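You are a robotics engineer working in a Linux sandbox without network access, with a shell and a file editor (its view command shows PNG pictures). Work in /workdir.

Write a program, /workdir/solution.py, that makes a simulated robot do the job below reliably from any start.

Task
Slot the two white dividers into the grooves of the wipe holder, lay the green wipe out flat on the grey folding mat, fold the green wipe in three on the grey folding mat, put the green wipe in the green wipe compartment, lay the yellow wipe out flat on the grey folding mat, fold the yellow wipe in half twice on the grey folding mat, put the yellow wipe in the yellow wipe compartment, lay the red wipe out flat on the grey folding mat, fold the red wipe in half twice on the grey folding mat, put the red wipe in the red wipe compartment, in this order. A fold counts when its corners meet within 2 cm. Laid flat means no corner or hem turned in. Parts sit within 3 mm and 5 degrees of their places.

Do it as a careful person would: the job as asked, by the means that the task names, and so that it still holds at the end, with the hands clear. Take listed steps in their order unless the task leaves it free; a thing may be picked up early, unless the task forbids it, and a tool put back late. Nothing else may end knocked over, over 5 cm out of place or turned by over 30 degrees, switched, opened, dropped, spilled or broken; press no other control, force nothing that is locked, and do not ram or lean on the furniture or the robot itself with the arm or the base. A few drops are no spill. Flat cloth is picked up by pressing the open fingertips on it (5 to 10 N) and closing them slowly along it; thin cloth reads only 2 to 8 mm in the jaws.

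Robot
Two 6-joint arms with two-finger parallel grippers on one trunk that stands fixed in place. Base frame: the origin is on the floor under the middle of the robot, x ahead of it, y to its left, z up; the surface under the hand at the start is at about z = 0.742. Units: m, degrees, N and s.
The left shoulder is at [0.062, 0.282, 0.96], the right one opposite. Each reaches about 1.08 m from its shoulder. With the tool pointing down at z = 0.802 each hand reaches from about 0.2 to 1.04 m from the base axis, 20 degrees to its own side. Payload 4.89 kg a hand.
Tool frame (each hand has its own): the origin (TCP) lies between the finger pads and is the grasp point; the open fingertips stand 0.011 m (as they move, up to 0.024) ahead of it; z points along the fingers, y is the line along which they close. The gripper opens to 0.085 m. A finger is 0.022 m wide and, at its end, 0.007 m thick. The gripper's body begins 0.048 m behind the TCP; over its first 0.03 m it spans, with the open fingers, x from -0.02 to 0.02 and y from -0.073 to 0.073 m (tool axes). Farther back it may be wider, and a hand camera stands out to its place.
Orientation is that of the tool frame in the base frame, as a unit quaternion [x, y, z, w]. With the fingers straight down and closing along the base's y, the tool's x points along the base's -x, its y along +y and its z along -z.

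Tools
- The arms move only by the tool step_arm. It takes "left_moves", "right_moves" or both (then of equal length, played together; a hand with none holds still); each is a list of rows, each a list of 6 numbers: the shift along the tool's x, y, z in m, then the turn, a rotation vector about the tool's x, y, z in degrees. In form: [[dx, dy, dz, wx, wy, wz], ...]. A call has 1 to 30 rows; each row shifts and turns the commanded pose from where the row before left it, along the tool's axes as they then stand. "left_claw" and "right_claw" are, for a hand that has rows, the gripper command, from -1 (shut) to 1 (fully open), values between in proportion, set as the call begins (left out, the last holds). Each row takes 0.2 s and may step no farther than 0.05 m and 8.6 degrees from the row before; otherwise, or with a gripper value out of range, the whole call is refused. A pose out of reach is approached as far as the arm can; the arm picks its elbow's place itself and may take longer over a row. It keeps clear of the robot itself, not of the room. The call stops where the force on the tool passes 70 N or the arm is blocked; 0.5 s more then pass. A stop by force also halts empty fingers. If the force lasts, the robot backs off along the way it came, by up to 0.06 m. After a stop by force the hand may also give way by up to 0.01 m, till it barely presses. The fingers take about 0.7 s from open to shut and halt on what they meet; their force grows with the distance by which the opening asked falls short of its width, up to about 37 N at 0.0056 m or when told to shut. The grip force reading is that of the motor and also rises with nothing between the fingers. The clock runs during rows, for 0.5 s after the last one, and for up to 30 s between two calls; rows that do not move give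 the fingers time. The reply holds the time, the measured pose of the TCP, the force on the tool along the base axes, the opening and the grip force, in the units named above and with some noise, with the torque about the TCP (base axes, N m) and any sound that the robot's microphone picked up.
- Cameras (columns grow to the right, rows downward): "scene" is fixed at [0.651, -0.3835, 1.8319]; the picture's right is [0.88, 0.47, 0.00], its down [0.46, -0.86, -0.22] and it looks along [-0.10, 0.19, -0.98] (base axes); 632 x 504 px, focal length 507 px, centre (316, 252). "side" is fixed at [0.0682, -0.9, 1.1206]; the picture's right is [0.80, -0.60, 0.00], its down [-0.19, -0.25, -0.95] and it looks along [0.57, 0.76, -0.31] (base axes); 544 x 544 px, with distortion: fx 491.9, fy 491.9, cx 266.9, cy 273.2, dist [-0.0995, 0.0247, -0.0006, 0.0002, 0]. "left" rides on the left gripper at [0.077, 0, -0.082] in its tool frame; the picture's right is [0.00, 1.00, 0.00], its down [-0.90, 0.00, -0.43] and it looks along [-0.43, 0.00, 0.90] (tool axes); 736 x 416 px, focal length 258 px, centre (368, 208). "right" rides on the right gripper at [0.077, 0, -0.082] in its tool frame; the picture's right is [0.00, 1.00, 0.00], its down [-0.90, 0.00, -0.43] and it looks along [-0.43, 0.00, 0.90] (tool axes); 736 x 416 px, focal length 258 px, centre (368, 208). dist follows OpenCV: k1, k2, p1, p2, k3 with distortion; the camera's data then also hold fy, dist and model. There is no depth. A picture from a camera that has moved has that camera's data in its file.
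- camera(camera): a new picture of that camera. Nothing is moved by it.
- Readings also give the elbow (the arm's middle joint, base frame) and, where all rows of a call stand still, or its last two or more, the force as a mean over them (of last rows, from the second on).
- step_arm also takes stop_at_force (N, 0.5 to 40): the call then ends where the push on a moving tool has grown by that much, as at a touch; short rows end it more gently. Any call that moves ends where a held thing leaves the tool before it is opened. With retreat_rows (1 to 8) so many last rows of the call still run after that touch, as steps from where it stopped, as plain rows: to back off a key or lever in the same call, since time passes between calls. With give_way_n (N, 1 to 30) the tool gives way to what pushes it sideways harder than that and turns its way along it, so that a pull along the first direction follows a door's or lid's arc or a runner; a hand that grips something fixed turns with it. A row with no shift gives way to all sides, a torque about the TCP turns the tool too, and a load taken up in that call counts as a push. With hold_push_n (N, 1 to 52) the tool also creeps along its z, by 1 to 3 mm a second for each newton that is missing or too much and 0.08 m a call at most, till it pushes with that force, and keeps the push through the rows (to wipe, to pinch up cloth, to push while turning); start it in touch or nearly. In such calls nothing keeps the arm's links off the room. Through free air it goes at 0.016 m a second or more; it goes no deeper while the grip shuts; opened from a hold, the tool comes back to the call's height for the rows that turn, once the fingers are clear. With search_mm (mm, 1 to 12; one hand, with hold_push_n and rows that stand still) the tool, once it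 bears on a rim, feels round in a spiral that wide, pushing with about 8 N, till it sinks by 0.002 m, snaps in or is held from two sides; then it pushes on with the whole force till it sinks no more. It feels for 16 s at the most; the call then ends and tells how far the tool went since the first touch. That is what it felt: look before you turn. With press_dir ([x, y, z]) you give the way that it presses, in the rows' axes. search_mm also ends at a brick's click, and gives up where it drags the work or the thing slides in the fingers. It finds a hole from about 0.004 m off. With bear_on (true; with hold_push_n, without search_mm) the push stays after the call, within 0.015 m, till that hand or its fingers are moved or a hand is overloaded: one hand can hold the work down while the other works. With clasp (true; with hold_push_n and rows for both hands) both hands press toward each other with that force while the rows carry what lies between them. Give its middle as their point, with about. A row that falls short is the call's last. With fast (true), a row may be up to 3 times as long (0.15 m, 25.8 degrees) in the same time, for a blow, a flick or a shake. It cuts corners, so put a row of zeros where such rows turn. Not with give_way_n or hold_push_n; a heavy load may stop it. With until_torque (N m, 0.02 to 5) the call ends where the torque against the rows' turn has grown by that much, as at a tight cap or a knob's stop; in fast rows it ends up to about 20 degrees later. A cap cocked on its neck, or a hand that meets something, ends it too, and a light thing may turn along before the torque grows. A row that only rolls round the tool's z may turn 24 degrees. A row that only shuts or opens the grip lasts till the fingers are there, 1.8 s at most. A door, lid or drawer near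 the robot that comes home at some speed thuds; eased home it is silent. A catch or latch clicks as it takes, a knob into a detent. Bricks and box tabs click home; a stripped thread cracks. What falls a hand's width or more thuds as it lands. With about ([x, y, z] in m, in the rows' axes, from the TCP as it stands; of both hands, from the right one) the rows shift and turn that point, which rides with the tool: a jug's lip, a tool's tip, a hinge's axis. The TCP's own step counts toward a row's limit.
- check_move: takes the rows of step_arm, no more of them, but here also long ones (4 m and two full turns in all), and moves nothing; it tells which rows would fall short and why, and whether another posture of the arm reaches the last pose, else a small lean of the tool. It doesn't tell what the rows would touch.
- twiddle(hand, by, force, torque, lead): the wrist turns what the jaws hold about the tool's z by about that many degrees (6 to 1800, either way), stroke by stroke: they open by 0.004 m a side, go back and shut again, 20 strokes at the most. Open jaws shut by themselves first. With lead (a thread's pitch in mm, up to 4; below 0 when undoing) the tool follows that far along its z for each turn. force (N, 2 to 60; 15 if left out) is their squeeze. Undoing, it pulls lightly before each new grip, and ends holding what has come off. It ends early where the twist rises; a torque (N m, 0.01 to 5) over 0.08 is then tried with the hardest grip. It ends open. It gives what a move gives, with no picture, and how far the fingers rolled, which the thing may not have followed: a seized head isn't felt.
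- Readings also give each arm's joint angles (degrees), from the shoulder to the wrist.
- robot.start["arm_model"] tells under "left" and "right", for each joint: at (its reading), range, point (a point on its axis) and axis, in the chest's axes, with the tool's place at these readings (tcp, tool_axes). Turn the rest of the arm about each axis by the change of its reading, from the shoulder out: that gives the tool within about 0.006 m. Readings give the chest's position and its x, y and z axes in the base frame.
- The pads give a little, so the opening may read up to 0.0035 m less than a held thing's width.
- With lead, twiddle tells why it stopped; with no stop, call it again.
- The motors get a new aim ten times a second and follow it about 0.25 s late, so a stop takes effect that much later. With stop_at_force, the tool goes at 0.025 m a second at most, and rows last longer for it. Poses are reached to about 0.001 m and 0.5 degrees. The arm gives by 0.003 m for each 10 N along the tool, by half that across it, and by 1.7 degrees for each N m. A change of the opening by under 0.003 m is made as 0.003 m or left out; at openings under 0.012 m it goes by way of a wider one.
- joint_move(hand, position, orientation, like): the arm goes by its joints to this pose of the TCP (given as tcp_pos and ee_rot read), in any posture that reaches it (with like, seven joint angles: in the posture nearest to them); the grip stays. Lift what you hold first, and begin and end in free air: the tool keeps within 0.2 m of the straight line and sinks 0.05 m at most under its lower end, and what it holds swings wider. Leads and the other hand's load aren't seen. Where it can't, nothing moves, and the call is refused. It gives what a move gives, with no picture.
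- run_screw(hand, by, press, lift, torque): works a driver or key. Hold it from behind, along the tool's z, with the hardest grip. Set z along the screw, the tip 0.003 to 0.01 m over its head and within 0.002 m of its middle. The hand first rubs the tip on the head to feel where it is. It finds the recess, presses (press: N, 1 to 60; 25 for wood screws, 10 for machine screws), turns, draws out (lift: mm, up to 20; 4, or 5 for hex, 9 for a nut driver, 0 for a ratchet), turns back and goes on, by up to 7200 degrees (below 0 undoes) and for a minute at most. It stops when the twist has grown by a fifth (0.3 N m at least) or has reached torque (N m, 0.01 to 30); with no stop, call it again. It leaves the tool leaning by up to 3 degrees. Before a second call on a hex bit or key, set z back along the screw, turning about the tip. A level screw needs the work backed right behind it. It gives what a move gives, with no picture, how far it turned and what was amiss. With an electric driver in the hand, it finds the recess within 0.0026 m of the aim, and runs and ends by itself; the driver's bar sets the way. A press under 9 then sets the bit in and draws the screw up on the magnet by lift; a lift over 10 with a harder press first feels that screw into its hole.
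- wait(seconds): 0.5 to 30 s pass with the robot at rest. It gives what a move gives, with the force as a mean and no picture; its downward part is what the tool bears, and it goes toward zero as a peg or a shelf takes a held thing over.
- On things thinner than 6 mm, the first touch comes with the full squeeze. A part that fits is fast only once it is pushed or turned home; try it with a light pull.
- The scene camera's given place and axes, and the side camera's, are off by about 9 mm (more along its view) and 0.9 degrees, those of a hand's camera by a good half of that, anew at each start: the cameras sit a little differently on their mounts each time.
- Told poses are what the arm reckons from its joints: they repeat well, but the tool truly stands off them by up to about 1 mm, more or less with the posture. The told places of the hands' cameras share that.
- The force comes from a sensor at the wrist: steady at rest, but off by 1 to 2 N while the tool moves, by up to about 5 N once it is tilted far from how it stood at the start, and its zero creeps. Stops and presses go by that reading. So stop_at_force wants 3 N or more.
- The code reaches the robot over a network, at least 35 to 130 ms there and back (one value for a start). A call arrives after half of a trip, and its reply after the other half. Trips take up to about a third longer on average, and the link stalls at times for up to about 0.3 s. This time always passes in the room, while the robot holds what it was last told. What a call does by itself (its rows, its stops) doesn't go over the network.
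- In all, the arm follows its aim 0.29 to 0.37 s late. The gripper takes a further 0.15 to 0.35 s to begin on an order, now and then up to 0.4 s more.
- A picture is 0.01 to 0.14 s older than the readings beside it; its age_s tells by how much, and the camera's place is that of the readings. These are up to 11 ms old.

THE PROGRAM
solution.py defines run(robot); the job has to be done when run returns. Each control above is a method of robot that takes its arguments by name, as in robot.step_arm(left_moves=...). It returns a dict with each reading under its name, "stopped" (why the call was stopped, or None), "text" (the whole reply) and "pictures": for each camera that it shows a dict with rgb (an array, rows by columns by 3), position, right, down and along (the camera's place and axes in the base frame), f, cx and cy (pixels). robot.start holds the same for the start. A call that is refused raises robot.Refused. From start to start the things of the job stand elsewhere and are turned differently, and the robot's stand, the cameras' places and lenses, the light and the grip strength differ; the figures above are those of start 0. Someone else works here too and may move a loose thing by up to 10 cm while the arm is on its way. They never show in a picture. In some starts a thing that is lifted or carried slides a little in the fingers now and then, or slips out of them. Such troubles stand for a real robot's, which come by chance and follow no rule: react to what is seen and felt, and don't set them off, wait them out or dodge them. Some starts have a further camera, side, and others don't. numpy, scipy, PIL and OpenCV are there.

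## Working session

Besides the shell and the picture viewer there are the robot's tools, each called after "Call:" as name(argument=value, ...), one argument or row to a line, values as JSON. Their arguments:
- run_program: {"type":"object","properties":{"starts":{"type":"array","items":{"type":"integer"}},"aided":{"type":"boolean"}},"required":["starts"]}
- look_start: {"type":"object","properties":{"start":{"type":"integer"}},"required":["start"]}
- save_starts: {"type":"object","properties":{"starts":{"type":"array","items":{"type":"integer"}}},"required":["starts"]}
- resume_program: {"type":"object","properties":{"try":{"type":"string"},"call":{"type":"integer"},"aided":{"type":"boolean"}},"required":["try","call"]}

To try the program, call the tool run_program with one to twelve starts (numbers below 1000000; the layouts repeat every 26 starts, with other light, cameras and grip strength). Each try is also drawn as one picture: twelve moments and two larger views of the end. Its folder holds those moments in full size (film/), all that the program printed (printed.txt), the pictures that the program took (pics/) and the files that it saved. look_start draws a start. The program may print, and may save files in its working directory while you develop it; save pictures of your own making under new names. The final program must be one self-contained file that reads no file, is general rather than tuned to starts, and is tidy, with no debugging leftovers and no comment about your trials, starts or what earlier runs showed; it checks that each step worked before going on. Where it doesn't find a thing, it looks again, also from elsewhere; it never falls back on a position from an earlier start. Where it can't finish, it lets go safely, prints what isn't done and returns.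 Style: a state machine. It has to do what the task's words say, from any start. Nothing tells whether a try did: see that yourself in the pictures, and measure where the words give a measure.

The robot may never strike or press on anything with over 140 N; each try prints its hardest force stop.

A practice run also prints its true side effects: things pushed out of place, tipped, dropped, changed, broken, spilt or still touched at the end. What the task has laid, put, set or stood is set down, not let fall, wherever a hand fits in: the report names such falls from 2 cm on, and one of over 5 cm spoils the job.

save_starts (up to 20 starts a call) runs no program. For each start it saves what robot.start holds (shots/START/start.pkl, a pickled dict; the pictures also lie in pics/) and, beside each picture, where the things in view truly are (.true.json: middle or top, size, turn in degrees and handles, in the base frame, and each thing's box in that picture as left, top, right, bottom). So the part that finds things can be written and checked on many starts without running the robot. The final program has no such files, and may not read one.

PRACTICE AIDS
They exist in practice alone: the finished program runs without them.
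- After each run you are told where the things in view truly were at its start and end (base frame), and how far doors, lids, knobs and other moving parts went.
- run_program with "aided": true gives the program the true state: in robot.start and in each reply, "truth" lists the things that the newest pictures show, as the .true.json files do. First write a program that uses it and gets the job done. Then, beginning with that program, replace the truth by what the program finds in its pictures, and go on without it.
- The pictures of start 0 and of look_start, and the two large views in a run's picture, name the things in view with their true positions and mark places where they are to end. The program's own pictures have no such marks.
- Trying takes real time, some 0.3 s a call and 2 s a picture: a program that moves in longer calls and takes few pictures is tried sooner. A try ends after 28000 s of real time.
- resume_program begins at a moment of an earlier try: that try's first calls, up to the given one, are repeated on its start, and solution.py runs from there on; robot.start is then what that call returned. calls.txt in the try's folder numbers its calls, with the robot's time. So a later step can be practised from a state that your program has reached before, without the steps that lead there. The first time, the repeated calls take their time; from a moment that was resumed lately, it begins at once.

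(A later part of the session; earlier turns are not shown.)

```bash
cd /workdir; ls; wc -l src/*.py; cat src/a_head.py src/dbg.py src/b_motion.py
```

```text
__pycache__
build.sh
dev
old
pics
runs
shots
solution.py
src
start0
tmp
   53 src/a_head.py
  186 src/b_motion.py
  113 src/c_camera.py
  162 src/d_survey.py
   73 src/dbg.py
  128 src/e_cell.py
  164 src/f_dividers.py
  129 src/g_shape.py
  214 src/h_cloth.py
  206 src/i_flat.py
  340 src/j_fold.py
  192 src/k_job.py
 1960 total
"""Slots two dividers into a wipe holder, then flattens, folds and stows three wipes."""
from collections import Counter
from dataclasses import dataclass, replace
from enum import Enum, auto

import cv2
import numpy as np
from scipy import ndimage
from scipy.optimize import least_squares
from scipy.spatial.transform import Rotation

HANDS = ("left", "right")
SIDE = {"left": 1.0, "right": -1.0}
OTHER = {"left": "right", "right": "left"}
UP = np.array([0.0, 0.0, 1.0])


class StepFailed(Exception):
    """A step did not give the result that it should."""


def unit(v):
    v = np.asarray(v, float)
    return v / max(np.linalg.norm(v), 1e-9)


def dist(a, b):
    return float(np.linalg.norm(np.asarray(a) - np.asarray(b)))


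def perp(v):
    return np.array([-v[1], v[0]])


def cross(a, b):
    return a[0] * b[1] - a[1] * b[0]


def heading(v):
    return float(np.degrees(np.arctan2(v[1], v[0])))


def toward(degrees):
    return np.array([np.cos(np.radians(degrees)), np.sin(np.radians(degrees))])


def wrap(degrees, period=360.0):
    return (degrees + period / 2) % period - period / 2


def at(xy, z):
    return np.array([xy[0], xy[1], z], float)


import time, pickle, os, sys, json  #DBG
np.set_printoptions(precision=4, suppress=True, linewidth=200)
T0 = time.time()
def log(*a):
    with open('log.txt', 'a') as f: print(f'[{time.time()-T0:5.0f}]', *a, file=f)
NCALL = [0]
def dbg_move(arms, part, t_real, t_sim, options):
    L = arms.reading
    for t in L.get('truth') or []:
        if t['name'].endswith('wipe'): TRUTH[t['name']] = t
    s = ' '.join(f"{h[0]} {L[h+'_tcp_pos']} e{1000*dist(L[h+'_tcp_pos'],part[h][-1].pos):.0f} F{L[h+'_force']} o{L[h+'_opening']}" for h in part)
    extra = [l for l in L['text'].split('\n') if not (l.startswith(('t:', 'left_', 'right_', 'chest', 'truth')) or 'joints allow' in l)]
    log(f"  t={L['t']:.1f} ({L['t']-t_sim:.1f}s, real {time.time()-t_real:.1f})", s, options or '', (L['stopped'] or '')[:110], [e[:200] for e in extra if not L['stopped'] or e[:30] not in L['stopped']] or '')
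def truth_of(reply, name):
    return [t for t in (reply.get('truth') or []) if t['name'] == name]
def save_img(name, rgb):
    cv2.imwrite(name + '.jpg', np.ascontiguousarray(rgb[..., ::-1]), [cv2.IMWRITE_JPEG_QUALITY, 92])
def save_pkl(name, obj):
    pickle.dump(obj, open(name + '.pkl', 'wb'))
TRUTH = {}
NLOOK = [0]
def dbg_look(cell, view, reply):
    NLOOK[0] += 1
    TRUTH.pop('white divider', None)
    for t in reply.get('truth') or []:
        if t['name'] == 'white divider': TRUTH.setdefault(t['name'], []).append(t)
        else: TRUTH[t['name']] = t
    pic = dict(view.picture); pic['rgb'] = np.asarray(reply['pictures'][view.name]['rgb'])
    save_pkl(f'look{NLOOK[0]:03d}_{view.name}', {'pic': pic, 'name': view.name, 'error': cell.errors[view.name], 'gains': cell.gains[view.name], 'truth': dict(TRUTH), 'mat': cell.mat and (cell.mat.origin, cell.mat.turn), 'holder': cell.holder and (cell.holder.origin, cell.holder.turn), 't': cell.arms.reading['t']})
    log('look', NLOOK[0], view.name)
def dbg_wipe(cell, colour, tag):
    t = TRUTH.get(colour + ' wipe')
    if t:
        c = np.array(t['own_corners'])
        log('TRUTH', tag, colour, 'open', t['lies_open'], 'top', t['top_z'], 'sides', [round(dist(c[i], c[(i+1) % 4]), 3) for i in range(4)], (c - at(cell.mat.origin, 0.741)).round(3).tolist())
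def guarded(f):
    def g(robot):
        try: f(robot)
        except Exception:
            import traceback; log(traceback.format_exc()); print('EXC', traceback.format_exc()[-200:])
    return g
NSNAP = [0]
def snap(robot, hand, crop=True):
    p = np.asarray(robot.camera(camera=hand)['pictures'][hand]['rgb']); NSNAP[0] += 1
    save_img(f'snap{NSNAP[0]:02d}', p[110:340, 208:528] if crop is True else p[crop] if crop else p)
P = dict(snaps=False, film='', tents=False, gfar=-0.004, gbite=0.04, lead=0.05, gtug=0.0, gside=0.02)
def start_number():
    try: return int(os.getcwd().split('start')[-1])
    except ValueError: return 0
def dbg_fold(cell, colour, tag):
    t = TRUTH.get(colour + ' wipe')
    if not t: return
    c = 1000 * (np.array(t['own_corners']) - at(cell.mat.origin, 0.741))
    d = c[:, None] - c[None]; d2 = np.linalg.norm(d[..., :2], axis=-1); d3 = np.linalg.norm(d, axis=-1)
    near = (d2 < 45)
    log('TRUE', tag, colour[0], t['lies_open'], ' '.join('%.0f,%.0f,%.0f' % tuple(p) for p in c), 'max2d %.0f 3d %.0f' % (d2[near].max(), d3[near].max()) if near.sum() > 4 else '')
def dbg_hang(cloth, hand, tag):
    tip = cloth.arms.measured(hand).tip
    for t in cloth.arms.reading.get('truth') or []:
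        if t['name'].endswith('wipe') and t['name'][:-5] == P.get('colour'):
            log('HANG', tag, ' '.join('%.0f,%.0f,%.0f' % tuple(p) for p in 1000 * (np.array(t['own_corners']) - tip)))
def dbg_now(cell, colour, tag):
    for t in cell.arms.reading.get('truth') or []:
        if t['name'].endswith('wipe'): TRUTH[t['name']] = t
    dbg_fold(cell, colour, tag)
def dbg_stage(cloth, grips):
    R = cloth.arms.reading
    log('STAGE', ' '.join('%s o%.0f F%.0f T%.2f' % (h[0], 1000 * R[h + '_opening'], R[h + '_force'][2], np.array(R[h + '_torque'])[:2] @ toward(g.yaw)) for h, g in grips.items()))
    for h, g in grips.items():
        if P.get('tents') and isinstance(g, Ridge) and 0.020 < R[h + '_opening'] < 0.039:
            v = cloth.cell.look(h); log('TENT', h, NLOOK[0], round(1000 * R[h + '_opening']), json.dumps([*np.round(g.middle, 4), round(g.yaw, 1), g.lean]))
        if h[0] in P['film']: snap(cloth.cell.robot, h)

# ---------------------------------------------------------------- arms

FULL_OPENING = 0.085
TIP = 0.024                 # fingertips ahead of the TCP with the jaws nearly shut
FINGER = 0.007              # thickness of a fingertip
TOOL_LENGTH = 0.242         # wrist centre to TCP
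WRIST_LINK = 0.100
WRIST_OFFSET = 0.134        # wrist centre beside the plane of the arm
ARM_SPAN = 0.812            # upper arm and forearm, almost stretched
MOST_ROLL = 172.0           # of the last joint


@dataclass(frozen=True)
class Pose:
    """A TCP pose. The hand camera faces along `yaw`; `lean` is the horizontal
    direction in which the fingers point, its length their angle from the vertical."""
    pos: np.ndarray
    yaw: float = 0.0
    lean: tuple = (0.0, 0.0)

    @property
    def axes(self):
        tilt = Rotation.from_rotvec([self.lean[1], -self.lean[0], 0.0], degrees=True)
        turn = Rotation.from_euler("z", self.yaw, degrees=True)
        return (tilt * turn).as_matrix() @ np.diag([-1.0, 1.0, -1.0])

    @property
    def tip(self):
        return self.pos + TIP * self.axes[:, 2]

    @staticmethod
    def with_tip(tip, yaw=0.0, lean=(0.0, 0.0)):
        pose = Pose(np.asarray(tip, float), yaw, tuple(lean))
        return pose.shifted(-TIP * pose.axes[:, 2])

    @staticmethod
    def from_axes(pos, axes, near_yaw):
        z = axes[:, 2]
        lean = unit(z[:2]) * np.degrees(np.arccos(np.clip(-z[2], -1, 1)))
        turn = Pose(pos, 0.0, lean).axes.T @ axes
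        yaw = -np.degrees(np.arctan2(turn[1, 0], turn[0, 0]))
        return Pose(np.array(pos, float), near_yaw + wrap(yaw - near_yaw), tuple(lean))

    def shifted(self, by):
        return replace(self, pos=self.pos + np.asarray(by, float))

    def raised(self, by):
        return self.shifted(by * UP)

    def at_height(self, z):
        return replace(self, pos=at(self.pos, z))

    def blend(self, other, t):
        lean = (1 - t) * np.asarray(self.lean) + t * np.asarray(other.lean)
        return Pose((1 - t) * self.pos + t * other.pos, (1 - t) * self.yaw + t * other.yaw, tuple(lean))

    def angle_to(self, other):
        halves = [self.blend(other, t).axes for t in (0.0, 0.05, 0.95, 1.0)]
        return float(max(20 * np.degrees(Rotation.from_matrix(a.T @ b).magnitude()) for a, b in (halves[:2], halves[2:])))


def eased(poses, rows):
    if rows == 1:
        return poses
    table = np.array([[*p.pos, p.yaw, *p.lean] for p in poses])
    table = np.pad(table, ((rows - 1, rows - 1), (0, 0)), mode="edge")
    means = np.lib.stride_tricks.sliding_window_view(table, rows, axis=0).mean(axis=-1)
    return [Pose(m[:3], m[3], tuple(m[4:])) for m in means]


def claw_for(opening):
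    return float(np.clip(2 * opening / FULL_OPENING - 1, -1, 1))


class Arms:
    """Turns paths of poses into step_arm calls and keeps track of the commanded poses."""

    def __init__(self, robot):
        self.robot = robot
        self.reading = robot.start
        chest = np.array(robot.start["chest position"])
        self.shoulder = {h: chest + robot.start["arm_model"][h]["point"][0] for h in HANDS}
        self.aim = {h: self.measured(h) for h in HANDS}

    def measured(self, hand):
        axes = Rotation.from_quat(self.reading[hand + "_ee_rot"]).as_matrix()
        joints = self.reading[hand + "_joint angles"]
        return Pose.from_axes(self.reading[hand + "_tcp_pos"], axes, SIDE[hand] * (joints[-1] - joints[0]))

    def opening(self, hand):
        return self.reading[hand + "_opening"]

    def force(self, hand):
        return np.array(self.reading.get(hand + "_mean force", self.reading[hand + "_force"]))

    def posture(self, hand, pose):
        """The distance from the shoulder to the end of the forearm, and the angle of the last joint."""
        x, _, z = pose.axes.T
        centre = pose.pos - TOOL_LENGTH * z
        out = (centre - self.shoulder[hand])[:2]
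        azimuth = heading(out) + SIDE[hand] * np.degrees(np.arcsin(min(1.0, WRIST_OFFSET / np.linalg.norm(out))))
        normal = at(perp(toward(azimuth)), 0.0)
        link = unit(np.cross(z, normal))
        forearm_end = centre - WRIST_LINK * link + SIDE[hand] * WRIST_OFFSET * normal
        roll, upright_roll = np.degrees(np.arctan2(np.cross(link, x) @ z, -link @ x)), pose.yaw - azimuth
        return dist(forearm_end, self.shoulder[hand]), upright_roll + wrap(roll - upright_roll)

    def spare_reach(self, hand, pose):
        """How far the pose is inside the arm's reach (m); below zero it is out of reach."""
        span, roll = self.posture(hand, pose)
        return min(ARM_SPAN - span, span - 0.17, (MOST_ROLL - abs(roll)) / 100)

    def within_reach(self, hand, pose, level=False, spare=0.012):
        """The pose, leaned outward about the fingertips as far as the reach asks for.
        With `level` it leans only about the closing line, so both fingertips stay equally high."""
        out = unit((pose.pos - self.shoulder[hand])[:2])
        if level:
            out = toward(pose.yaw) * np.sign(out @ toward(pose.yaw))
        tries = [Pose.with_tip(pose.tip, pose.yaw, np.asarray(pose.lean) + angle * out) for angle in range(0, 46, 3)]
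        fitting = [p for p in tries if self.spare_reach(hand, p) >= spare]
        return fitting[0] if fitting else max(tries, key=lambda p: self.spare_reach(hand, p))

    def move(self, paths, step=0.048, opening=None, rest=0, ease=1, **options):
        """Leads one or both hands through their poses; returns why it was stopped, or None.
        `ease` spreads each change of speed over so many rows, which keeps a hanging cloth from swinging."""
        paths = {h: [p] if isinstance(p, Pose) else list(p) for h, p in paths.items()}
        turn_step = 24.0 if options.get("fast") else 8.3
        poses = {h: [self.aim[h]] for h in paths}
        for goals in zip(*paths.values()):
            legs = [(h, poses[h][-1], goal) for h, goal in zip(paths, goals)]
            count = max(max(dist(a.pos, b.pos) / step, a.angle_to(b) / turn_step) for _, a, b in legs)
            count = max(1, int(np.ceil(count)))
            for h, a, b in legs:
                poses[h] += [a.blend(b, k / count) for k in range(1, count + 1)]
        for h in paths:
            poses[h] = eased(poses[h], ease) + [poses[h][-1]] * rest
        total = len(next(iter(poses.values()))) - 1
        for first in range(0, total, 30):
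            part = {h: poses[h][first:first + 31] for h in paths}
            call = {h + "_moves": [self._row(a, b) for a, b in zip(p, p[1:])] for h, p in part.items()}
            if opening is not None:
                call.update({h + "_claw": claw_for(opening) for h in paths})
            t_real, t_sim = time.time(), self.reading["t"]  #DBG
            self.reading = self.robot.step_arm(**call, **options)
            dbg_move(self, part, t_real, t_sim, options)  #DBG
            for h in paths:
                self._track(h, part[h][-1], pressing=bool(options.keys() & {"hold_push_n", "stop_at_force"}))
            if self.reading["stopped"]:
                return self.reading["stopped"]
        return None

    def would_meet(self, goals):
        """Whether the arms would be in each other's way with the hands at these poses."""
        if len(goals) < 2:
            return False
        over = {h: self.within_reach(h, goal.raised(0.1)) for h, goal in goals.items()}
        paths = {h: [self.aim[h].blend(over[h], t) for t in (0.0, 0.25, 0.5, 0.75, 1.0)] + [goals[h]] for h in goals}
        reply = self.robot.check_move(**{h + "_moves": [self._row(a, b) for a, b in zip(p, p[1:])] for h, p in paths.items()})
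        log('CHECK', reply['text'][:200])  #DBG
        return "other arm" in reply["text"]

    def swing(self, hand, pose):
        """Takes a hand to the pose by its joints, into the posture that the arm had at the start."""
        self.reading = self.robot.joint_move(hand=hand, position=pose.pos.tolist(), like=list(self.robot.start[hand + "_joint angles"]),
                                             orientation=Rotation.from_matrix(pose.axes).as_quat().tolist())
        self.aim[hand] = self.measured(hand)

    def grip(self, hands, opening, rest=0, **options):
        return self.move({h: self.aim[h] for h in hands}, opening=opening, rest=rest, **options)

    def _track(self, hand, wanted, pressing):
        """Where the arm did not get to its aim, the robot goes on from where the tool stands."""
        actual = self.measured(hand)
        if pressing:
            along = actual.axes[:, 2]
            actual = actual.shifted(0.0003 * max(0.0, -self.force(hand) @ along) * along)
        arrived = dist(actual.pos, wanted.pos) < 0.0012 and actual.angle_to(wanted) < 0.7
        self.aim[hand] = wanted if arrived else actual

    @staticmethod
    def _row(a, b):
        shift = a.axes.T @ (b.pos - a.pos)
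        turn = Rotation.from_matrix(a.axes.T @ b.axes).as_rotvec(degrees=True)
        return [round(float(v), 6) for v in (*shift, *turn)]
```

```bash
cd /workdir; cat src/c_camera.py src/d_survey.py src/e_cell.py
```

```text
# ---------------------------------------------------------------- cameras

MAT_Z = 0.741
CELL = 0.001                # metres per pixel of a top view
FINGER_SHADE = np.array([(0, 416), (0, 400), (175, 325), (250, 247), (292, 247), (292, 300), (262, 380),
                         (474, 380), (444, 300), (444, 247), (492, 247), (565, 325), (736, 400), (736, 416)])


class View:
    """A picture with its camera. `error` holds the camera's shift and turn on its mount,
    in its own axes, and the share by which its focal length is off."""

    def __init__(self, name, picture, error):
        self.name, self.picture, self.rgb = name, picture, np.asarray(picture["rgb"])
        told = np.column_stack([picture[k] for k in ("right", "down", "along")])
        self.axes = told @ Rotation.from_rotvec(error[3:6]).as_matrix()
        self.position = np.asarray(picture["position"]) + told @ error[:3]
        self.centre = np.array([picture["cx"], picture["cy"]]) - 0.5
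        self.focal = picture["f"] * (1 + error[6])

    def with_error(self, error):
        return View(self.name, self.picture, error)

    def project(self, points):
        local = (np.asarray(points) - self.position) @ self.axes
        return self.centre + self.focal * local[..., :2] / np.maximum(local[..., 2:], 1e-3)

    def rays(self, pixels):
        flat = (np.asarray(pixels, float) - self.centre) / self.focal
        return np.concatenate([flat, np.ones_like(flat[..., :1])], axis=-1) @ self.axes.T

    def on_plane(self, pixels, z):
        rays = self.rays(pixels)
        return self.position + rays * (np.asarray(z)[..., None] - self.position[2]) / rays[..., 2:]

    def clear(self):
        """1 where the picture shows the room, 0 where the hand's own fingers are."""
        mask = np.ones(self.rgb.shape[:2], np.float32)
        if self.name in HANDS:
            cv2.fillPoly(mask, [FINGER_SHADE.astype(np.int32)], 0.0)
            if self.picture.get("opening", FULL_OPENING) < 0.08:
                mask[228:, 250:492] = 0.0
        return mask

    def sample(self, image, points):
        pixels = self.project(points).astype(np.float32)
        return cv2.remap(np.asarray(image, np.float32), pixels[..., 0], pixels[..., 1], cv2.INTER_LINEAR)


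@dataclass(frozen=True)
class Frame:
    """A place and a turn (degrees) on the table."""
    origin: np.ndarray
    turn: float = 0.0

    def direction(self, local):
        local = np.asarray(local, float)
        return local[..., :1] * toward(self.turn) + local[..., 1:2] * toward(self.turn + 90)

    def place(self, local):
        return self.origin + self.direction(local)

    def local(self, points):
        shift = np.asarray(points)[..., :2] - self.origin
        return np.stack([shift @ toward(self.turn), shift @ toward(self.turn + 90)], axis=-1)


class TopView:
    """A picture redrawn as seen from straight above; columns run along x and rows along y."""

    def __init__(self, view, middle, half, z=MAT_Z, cell=CELL):
        self.view, self.cell = view, cell
        self.corner = np.asarray(middle, float)[:2] - half
        steps = np.arange(int(2 * half / cell)) * cell
        x, y = np.meshgrid(self.corner[0] + steps, self.corner[1] + steps)
        self.grid = np.dstack([x, y, np.full_like(x, z)])
        self.rgb = view.sample(view.rgb, self.grid)
        self.seen = view.sample(view.clear(), self.grid) > 0.99

    def to_table(self, pixels):
        return self.corner + np.asarray(pixels, float) * self.cell

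    def to_pixels(self, points):
        return (np.asarray(points)[..., :2] - self.corner) / self.cell

    def covered_by(self, frame, half_size):
        return np.all(np.abs(frame.local(self.grid)) <= half_size, axis=-1)


def lifted(points, z):
    points = np.asarray(points, float)
    return np.concatenate([points, np.full_like(points[..., :1], z)], axis=-1)


def rectangle(middle, half_size):
    return np.asarray(middle) + np.array([(-1, -1), (1, -1), (1, 1), (-1, 1)]) * np.asarray(half_size)


def find_edges(view, image, points, outward, z, reach, contrast):
    """Looks along `outward` from each point for a rise of the image; gives the pixels and which were found."""
    steps = np.linspace(-reach, reach, 2 * int(reach / 0.0004) + 1)
    lines = lifted(points[:, None] + outward[:, None] * steps[:, None], z)
    profile = view.sample(image, lines)
    slope = ndimage.gaussian_filter1d(profile, 2.5, axis=1, order=1, mode="nearest")
    best = np.clip(slope.argmax(axis=1), 1, len(steps) - 2)
    rows = np.arange(len(points))
    before, peak, after = (slope[rows, best + k] for k in (-1, 0, 1))
    offset = steps[best] + (steps[1] - steps[0]) * 0.5 * (after - before) / np.maximum(2 * peak - before - after, 1e-6)
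    rise = profile[rows, np.minimum(best + 6, len(steps) - 1)] - profile[rows, np.maximum(best - 6, 0)]
    found = (view.sample(view.clear(), lines).min(axis=1) > 0.99) & (rise > contrast) & (np.abs(offset) < reach)
    return view.project(lifted(points + outward * offset[:, None], z)), found


# ---------------------------------------------------------------- the holder and the mat

# The holder's frame has its origin where the line of the grooves crosses the middle wall.
FLOOR_Z = 0.7445
RIM_Z = 0.780
LABELS = {"red": (-0.091, -0.086), "yellow": (-0.091, 0.086), "green": (0.071, 0.0)}
LABEL_HALF = (0.030, 0.055)
WALL_LABEL = np.array([(0.135, -0.073, 0.749), (0.135, 0.073, 0.749), (0.135, 0.073, RIM_Z), (0.135, -0.073, RIM_Z)])     # it is green
COMPARTMENT_HALF = {"red": (0.084, 0.084), "yellow": (0.084, 0.084), "green": (0.064, 0.170)}
HOLDER_MIDDLE = (-0.020, 0.0)
HOLDER_HALF = (0.159, 0.174)
MAT_HALF = (0.170, 0.185)
MAT_TINT = (0.975, 0.995, 1.03)
HUES = {"red": (-25.0, 17.0), "yellow": (38.0, 70.0), "green": (80.0, 175.0), "wood": (19.0, 38.0)}
CAMERA_DOUBT = {"scene": [0.007] * 3 + [0.012] * 3 + [0.01], "hand": [0.003] * 3 + [0.006] * 3 + [0.008]}


def hue_and_saturation(rgb):
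    hsv = cv2.cvtColor(np.asarray(rgb, np.float32), cv2.COLOR_RGB2HSV)
    return wrap(hsv[..., 0]), hsv[..., 1]


def colour_mask(rgb, colour, least_saturation=0.24):
    hue, saturation = hue_and_saturation(rgb)
    low, high = HUES[colour]
    return (hue > low) & (hue < high) & (saturation > least_saturation) & (rgb.max(axis=-1) > 12)


def disc(radius):
    return cv2.getStructuringElement(cv2.MORPH_ELLIPSE, (2 * int(radius) + 1,) * 2)


def opened(mask, radius):
    return cv2.morphologyEx(mask.astype(np.uint8), cv2.MORPH_OPEN, disc(radius)) > 0


def closed(mask, radius):
    return cv2.morphologyEx(mask.astype(np.uint8), cv2.MORPH_CLOSE, disc(radius)) > 0


def grown(mask, radius):
    return cv2.dilate(mask.astype(np.uint8), disc(radius)) > 0


def outlines(mask):
    found, _ = cv2.findContours(mask.astype(np.uint8), cv2.RETR_EXTERNAL, cv2.CHAIN_APPROX_NONE)
    return sorted((c[:, 0].astype(np.float32) for c in found), key=cv2.contourArea, reverse=True)


def filled(outline, shape):
    return cv2.fillPoly(np.zeros(shape, np.uint8), [np.round(outline).astype(np.int32)], 1) > 0


def whole_table(view, z=MAT_Z, cell=0.002):
    return TopView(view, (0.7, 0.0), 0.8, z, cell)


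def find_holder(view):
    """The holder, from at least two of its coloured labels on their white sheets; or None."""
    top = whole_table(view, FLOOR_Z)
    _, saturation = hue_and_saturation(top.rgb)
    pale = (saturation < 0.25) & (top.rgb.min(axis=2) > 1.15 * np.median(top.rgb.mean(axis=2)[top.seen]))
    seen = {}
    for colour in LABELS:
        for outline in outlines(closed(opened(colour_mask(top.rgb, colour, 0.3), 1), 2))[:8]:
            middle, size, _ = cv2.minAreaRect(outline)
            label = filled(outline, pale.shape)
            fits = np.allclose(sorted(size), 2 * np.array(LABEL_HALF) / top.cell, rtol=0.2)
            if fits and pale[grown(label, 4) & ~grown(label, 2)].mean() > 0.5:
                seen[colour] = top.to_table(middle)
    if len(seen) < 2:
        return None
    model, found = np.array([LABELS[c] for c in seen]), np.array(list(seen.values()))
    a, b = model - model.mean(axis=0), found - found.mean(axis=0)
    turn = np.degrees(np.arctan2(cross(a.T, b.T).sum(), (a * b).sum()))
    holder = Frame(found.mean(axis=0) - Frame(np.zeros(2), turn).direction(model.mean(axis=0)), turn)
    return holder if np.abs(holder.place(model) - found).max() < 0.012 else None


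def find_mat(view):
    """The mat, as a dark grey rectangle with wood round it; or None."""
    top = whole_table(view, cell=0.005)
    _, saturation = hue_and_saturation(top.rgb)
    wood = colour_mask(top.rgb, "wood", 0.3) & top.seen
    if not wood.any():
        return None
    grey = (saturation < 0.25) & (top.rgb.max(axis=2) < 0.85 * np.median(top.rgb.max(axis=2)[wood])) & top.seen
    offsets = np.dstack(np.meshgrid(*[np.arange(-56, 57) * top.cell] * 2))
    best, mat = 1.25, None
    for turn in np.arange(-45.0, 45.0, 3.0):
        beyond = (np.abs(Frame(np.zeros(2), turn).local(offsets)) - MAT_HALF).max(axis=-1)
        inside, ring = (beyond < 0) & (beyond > -0.04), (beyond > 0) & (beyond < 0.012)
        score = (cv2.filter2D(grey.astype(np.float32), -1, inside / inside.sum())
                 + cv2.filter2D(wood.astype(np.float32), -1, ring / ring.sum()))
        _, peak, _, place = cv2.minMaxLoc(score)
        if peak > best:
            best, mat = peak, Frame(top.to_table(place), turn)
    return mat


class Marks:
    """Points along the edges of rectangles that lie at one height in a thing's own frame."""

    def __init__(self, middles, half_size, z, spacing, shade, contrast):
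        points, outward = [], []
        for middle in middles:
            corners = rectangle(middle, half_size)
            for a, b in zip(corners, np.roll(corners, -1, axis=0)):
                shares = np.linspace(0.08, 0.92, max(3, int(dist(a, b) / spacing)))
                points += [a + t * (b - a) for t in shares]
                outward += [-perp(unit(b - a))] * len(shares)
        self.points, self.outward = np.array(points), np.array(outward)
        self.z, self.shade, self.contrast = z, shade, contrast

    def misfit(self, view, frame, pixels, found):
        local = frame.local(view.on_plane(pixels[found], self.z))
        return ((local - self.points[found]) * self.outward[found]).sum(axis=1)

    def trace(self, view, frame, reaches=(0.014, 0.007, 0.004)):
        """Draws the frame onto the edges in the picture: the frame, the edge pixels, which were found."""
        image = self.shade(view.rgb.astype(np.float32))
        for reach in reaches:
            pixels, found = find_edges(view, image, frame.place(self.points), frame.direction(self.outward),
                                       self.z, reach, self.contrast)
            start = np.array([*frame.origin, frame.turn])

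            def residuals(x):
                stay = (x - start) / [0.02, 0.02, 5.0]
                return np.r_[self.misfit(view, Frame(x[:2], x[2]), pixels, found) / (reach / 5), stay]

            x = least_squares(residuals, start, loss="cauchy", x_scale=[1e-3, 1e-3, 0.3]).x
            frame = Frame(x[:2], x[2])
        return frame, pixels, found


HOLDER_MARKS = Marks(LABELS.values(), LABEL_HALF, FLOOR_Z, 0.008, lambda rgb: rgb.min(axis=2), 25)
MAT_MARKS = Marks([(0.0, 0.0)], MAT_HALF, MAT_Z, 0.015, lambda rgb: rgb[..., 0] - rgb[..., 2], 15)


def adjust(sightings, holder, mat):
    """Fits the holder, the mat and the cameras' errors to all edges seen.
    A sighting is (view, marks, pixels, found). Also gives the typical misfit."""
    cameras = sorted({view.name for view, *_ in sightings})
    doubt = np.concatenate([CAMERA_DOUBT["hand" if c in HANDS else "scene"] for c in cameras])

    def unpack(x):
        errors = {c: x[6 + 7 * k:13 + 7 * k] for k, c in enumerate(cameras)}
        return {HOLDER_MARKS: Frame(x[:2], x[2]), MAT_MARKS: Frame(x[3:5], x[5])}, errors

    def misfits(x):
        frames, errors = unpack(x)
        return np.concatenate([marks.misfit(view.with_error(errors[view.name]), frames[marks], pixels, found)
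                               for view, marks, pixels, found in sightings])

    x = np.r_[holder.origin, holder.turn, mat.origin, mat.turn, np.zeros(len(doubt))]
    scale = np.r_[[1e-3, 1e-3, 0.3] * 2, doubt]
    for noise in (0.004, 0.0007):
        x = least_squares(lambda x: np.r_[misfits(x) / noise, x[6:] / doubt], x, loss="soft_l1", x_scale=scale).x
    frames, errors = unpack(x)
    return frames[HOLDER_MARKS], frames[MAT_MARKS], errors, float(np.median(np.abs(misfits(x))))


# ---------------------------------------------------------------- the work cell

TRAVEL_Z = 0.90             # a TCP at this height clears everything on the table


class Cell:
    """The arms and the cameras, with what is known of the holder and the mat."""

    def __init__(self, robot):
        self.robot = robot
        self.arms = Arms(robot)
        self.errors = {name: np.zeros(7) for name in ("scene", *HANDS)}
        self.gains = {name: np.ones(3) for name in self.errors}
        self.holder = self.mat = None
        self.keeper = None      # a hand that keeps hold of a wipe while the other one works

    def look(self, camera):
        reply = self.robot.camera(camera=camera)
        picture = dict(reply["pictures"][camera])
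        picture["rgb"] = np.asarray(picture["rgb"], np.float32) * self.gains[camera].astype(np.float32)
        if camera in HANDS:
            picture["opening"] = self.arms.opening(camera)
        view = View(camera, picture, self.errors[camera])
        dbg_look(self, view, reply)  #DBG
        return view

    def travel(self, goals, opening=FULL_OPENING):
        """Takes empty hands to their goals. An arm that is held up backs out, and then takes a new posture."""
        arms = self.arms
        for attempt in range(3):
            self._lead(goals, opening)
            late = [h for h in goals if dist(arms.measured(h).pos, goals[h].pos) > 0.008]
            if not late:
                return
            log('LATE', late, attempt)  #DBG
            for hand in late:
                here = arms.aim[hand]
                arms.move({hand: here.shifted((np.clip(0.5 - here.pos[0], -0.06, 0.06), 0.0, 0.06))})
                if attempt == 1 and arms.aim[hand].pos[2] > TRAVEL_Z:
                    arms.swing(hand, self.parked(hand))
        raise StepFailed("a hand did not get to its place")

    def _lead(self, goals, opening):
        """Up to a height that is clear, across, and down."""
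        arms = self.arms
        low = {h: arms.aim[h].raised(max(0.0, TRAVEL_Z - 0.04 - arms.aim[h].pos[2])) for h in goals}
        if any(dist(low[h].pos, arms.aim[h].pos) > 0.02 for h in goals):
            arms.move({h: arms.within_reach(h, low[h]) for h in goals}, step=0.1, fast=True)
        paths = {}
        for h, goal in goals.items():
            over = [p.at_height(max(p.pos[2], TRAVEL_Z)) for p in (arms.aim[h], goal)]
            paths[h] = [arms.within_reach(h, p) for p in over] + [goal]
        arms.move(paths, step=0.13, opening=opening, fast=True)
        if any(dist(arms.measured(h).pos, goals[h].pos) > 0.008 for h in goals):
            arms.move(goals, step=0.13, fast=True)

    def parked(self, hand):
        """A pose beside the mat, out of the other hand's way."""
        middle = self.mat.origin if self.mat else (0.55, 0.0)
        return Pose(np.array([0.48, middle[1] + SIDE[hand] * 0.42, 1.05]))

    def make_room(self, goals):
        """The goals, with a hand that has nothing to do sent out of the way."""
        return {h: self.parked(h) for h in HANDS if h != self.keeper} | goals

    def viewpoint(self, hand, target, height, yaw=0.0, z=MAT_Z):
        """The pose whose camera, `height` above the target, has it in the middle of its clear field."""
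        shift = 0.077 - 0.19 * height
        pose = Pose(at(np.asarray(target)[:2] + shift * toward(yaw), z + height - 0.082), yaw)
        return self.arms.within_reach(hand, pose)

    def look_at(self, hand, target, height, yaw=0.0):
        """A picture from above the target, with the other hand out of the way."""
        self.travel(self.make_room({hand: self.viewpoint(hand, target, height, yaw)}))
        return self.look(hand)

    def survey(self):
        """Finds the holder and the mat, and calibrates the cameras on their edges."""
        self.travel({h: self.parked(h) for h in HANDS})
        views = self._first_sight()
        holder, mat = self.holder, self.mat
        rounds = [(mat.origin, 0.45, 0.0, holder.place((-0.03, 0.0)), 0.36, 0.0),
                  (mat.place((0.0, -0.08)), 0.30, -80.0, holder.place((-0.01, -0.08)), 0.24, -90.0),
                  (mat.place((-0.04, 0.06)), 0.26, 60.0, holder.place((-0.01, -0.02)), 0.22, 90.0)]
        for left_target, left_height, left_yaw, right_target, right_height, right_yaw in rounds:
            self.travel({"left": self.viewpoint("left", left_target, left_height, left_yaw),
                         "right": self.viewpoint("right", right_target, right_height, right_yaw)})
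            views += [self.look(h) for h in HANDS]
        holder = find_holder(views[-5]) or holder
        mat = find_mat(views[-6]) or mat
        sightings = []
        for view in views:
            guesses = (self.holder, self.mat) if view.name == "scene" else (holder, mat)
            for marks, guess in zip((HOLDER_MARKS, MAT_MARKS), guesses):
                _, pixels, found = marks.trace(view, guess)
                if found.sum() >= 12:
                    sightings.append((view, marks, pixels, found))
        holder, mat, errors, misfit = adjust(sightings, holder, mat)
        log('survey', holder, mat, {k: (v * 1000).round(1).tolist() for k, v in errors.items()}, misfit, [(v.name[0], int(f.sum())) for v, _, _, f in sightings])  #DBG
        if misfit > 0.0007 or not set(HANDS) <= set(errors):
            raise StepFailed("the pictures of the holder and the mat do not agree")
        self.holder, self.mat = holder, mat
        self.errors.update(errors)
        for name in self.gains:
            self._balance([v.with_error(self.errors[name]) for v in views if v.name == name])

    def _first_sight(self):
        """A rough idea of the holder and the mat: from the scene camera, else from the hands'."""
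        views = [self.look("scene")]
        self.holder, self.mat = find_holder(views[0]), find_mat(views[0])
        if self.holder and self.mat:
            return views
        for hand, y in (("right", -0.35), ("right", -0.1), ("left", 0.1), ("left", 0.35)):
            view = self.look_at(hand, (0.6, y), 0.5)
            self.holder, self.mat = self.holder or find_holder(view), self.mat or find_mat(view)
            if self.holder and self.mat:
                return []
        raise StepFailed("the holder or the mat was not found")

    def _balance(self, views):
        """Takes out a camera's colour cast, with the grey mat as the reference."""
        tops = [TopView(view, self.mat.origin, 0.15, cell=0.005) for view in views]
        grey = np.concatenate([top.rgb[top.seen] for top in tops] or [np.zeros((0, 3))])
        if len(grey) > 200:
            grey = np.median(grey, axis=0)
            self.gains[views[0].name] *= grey.mean() / grey * MAT_TINT
```

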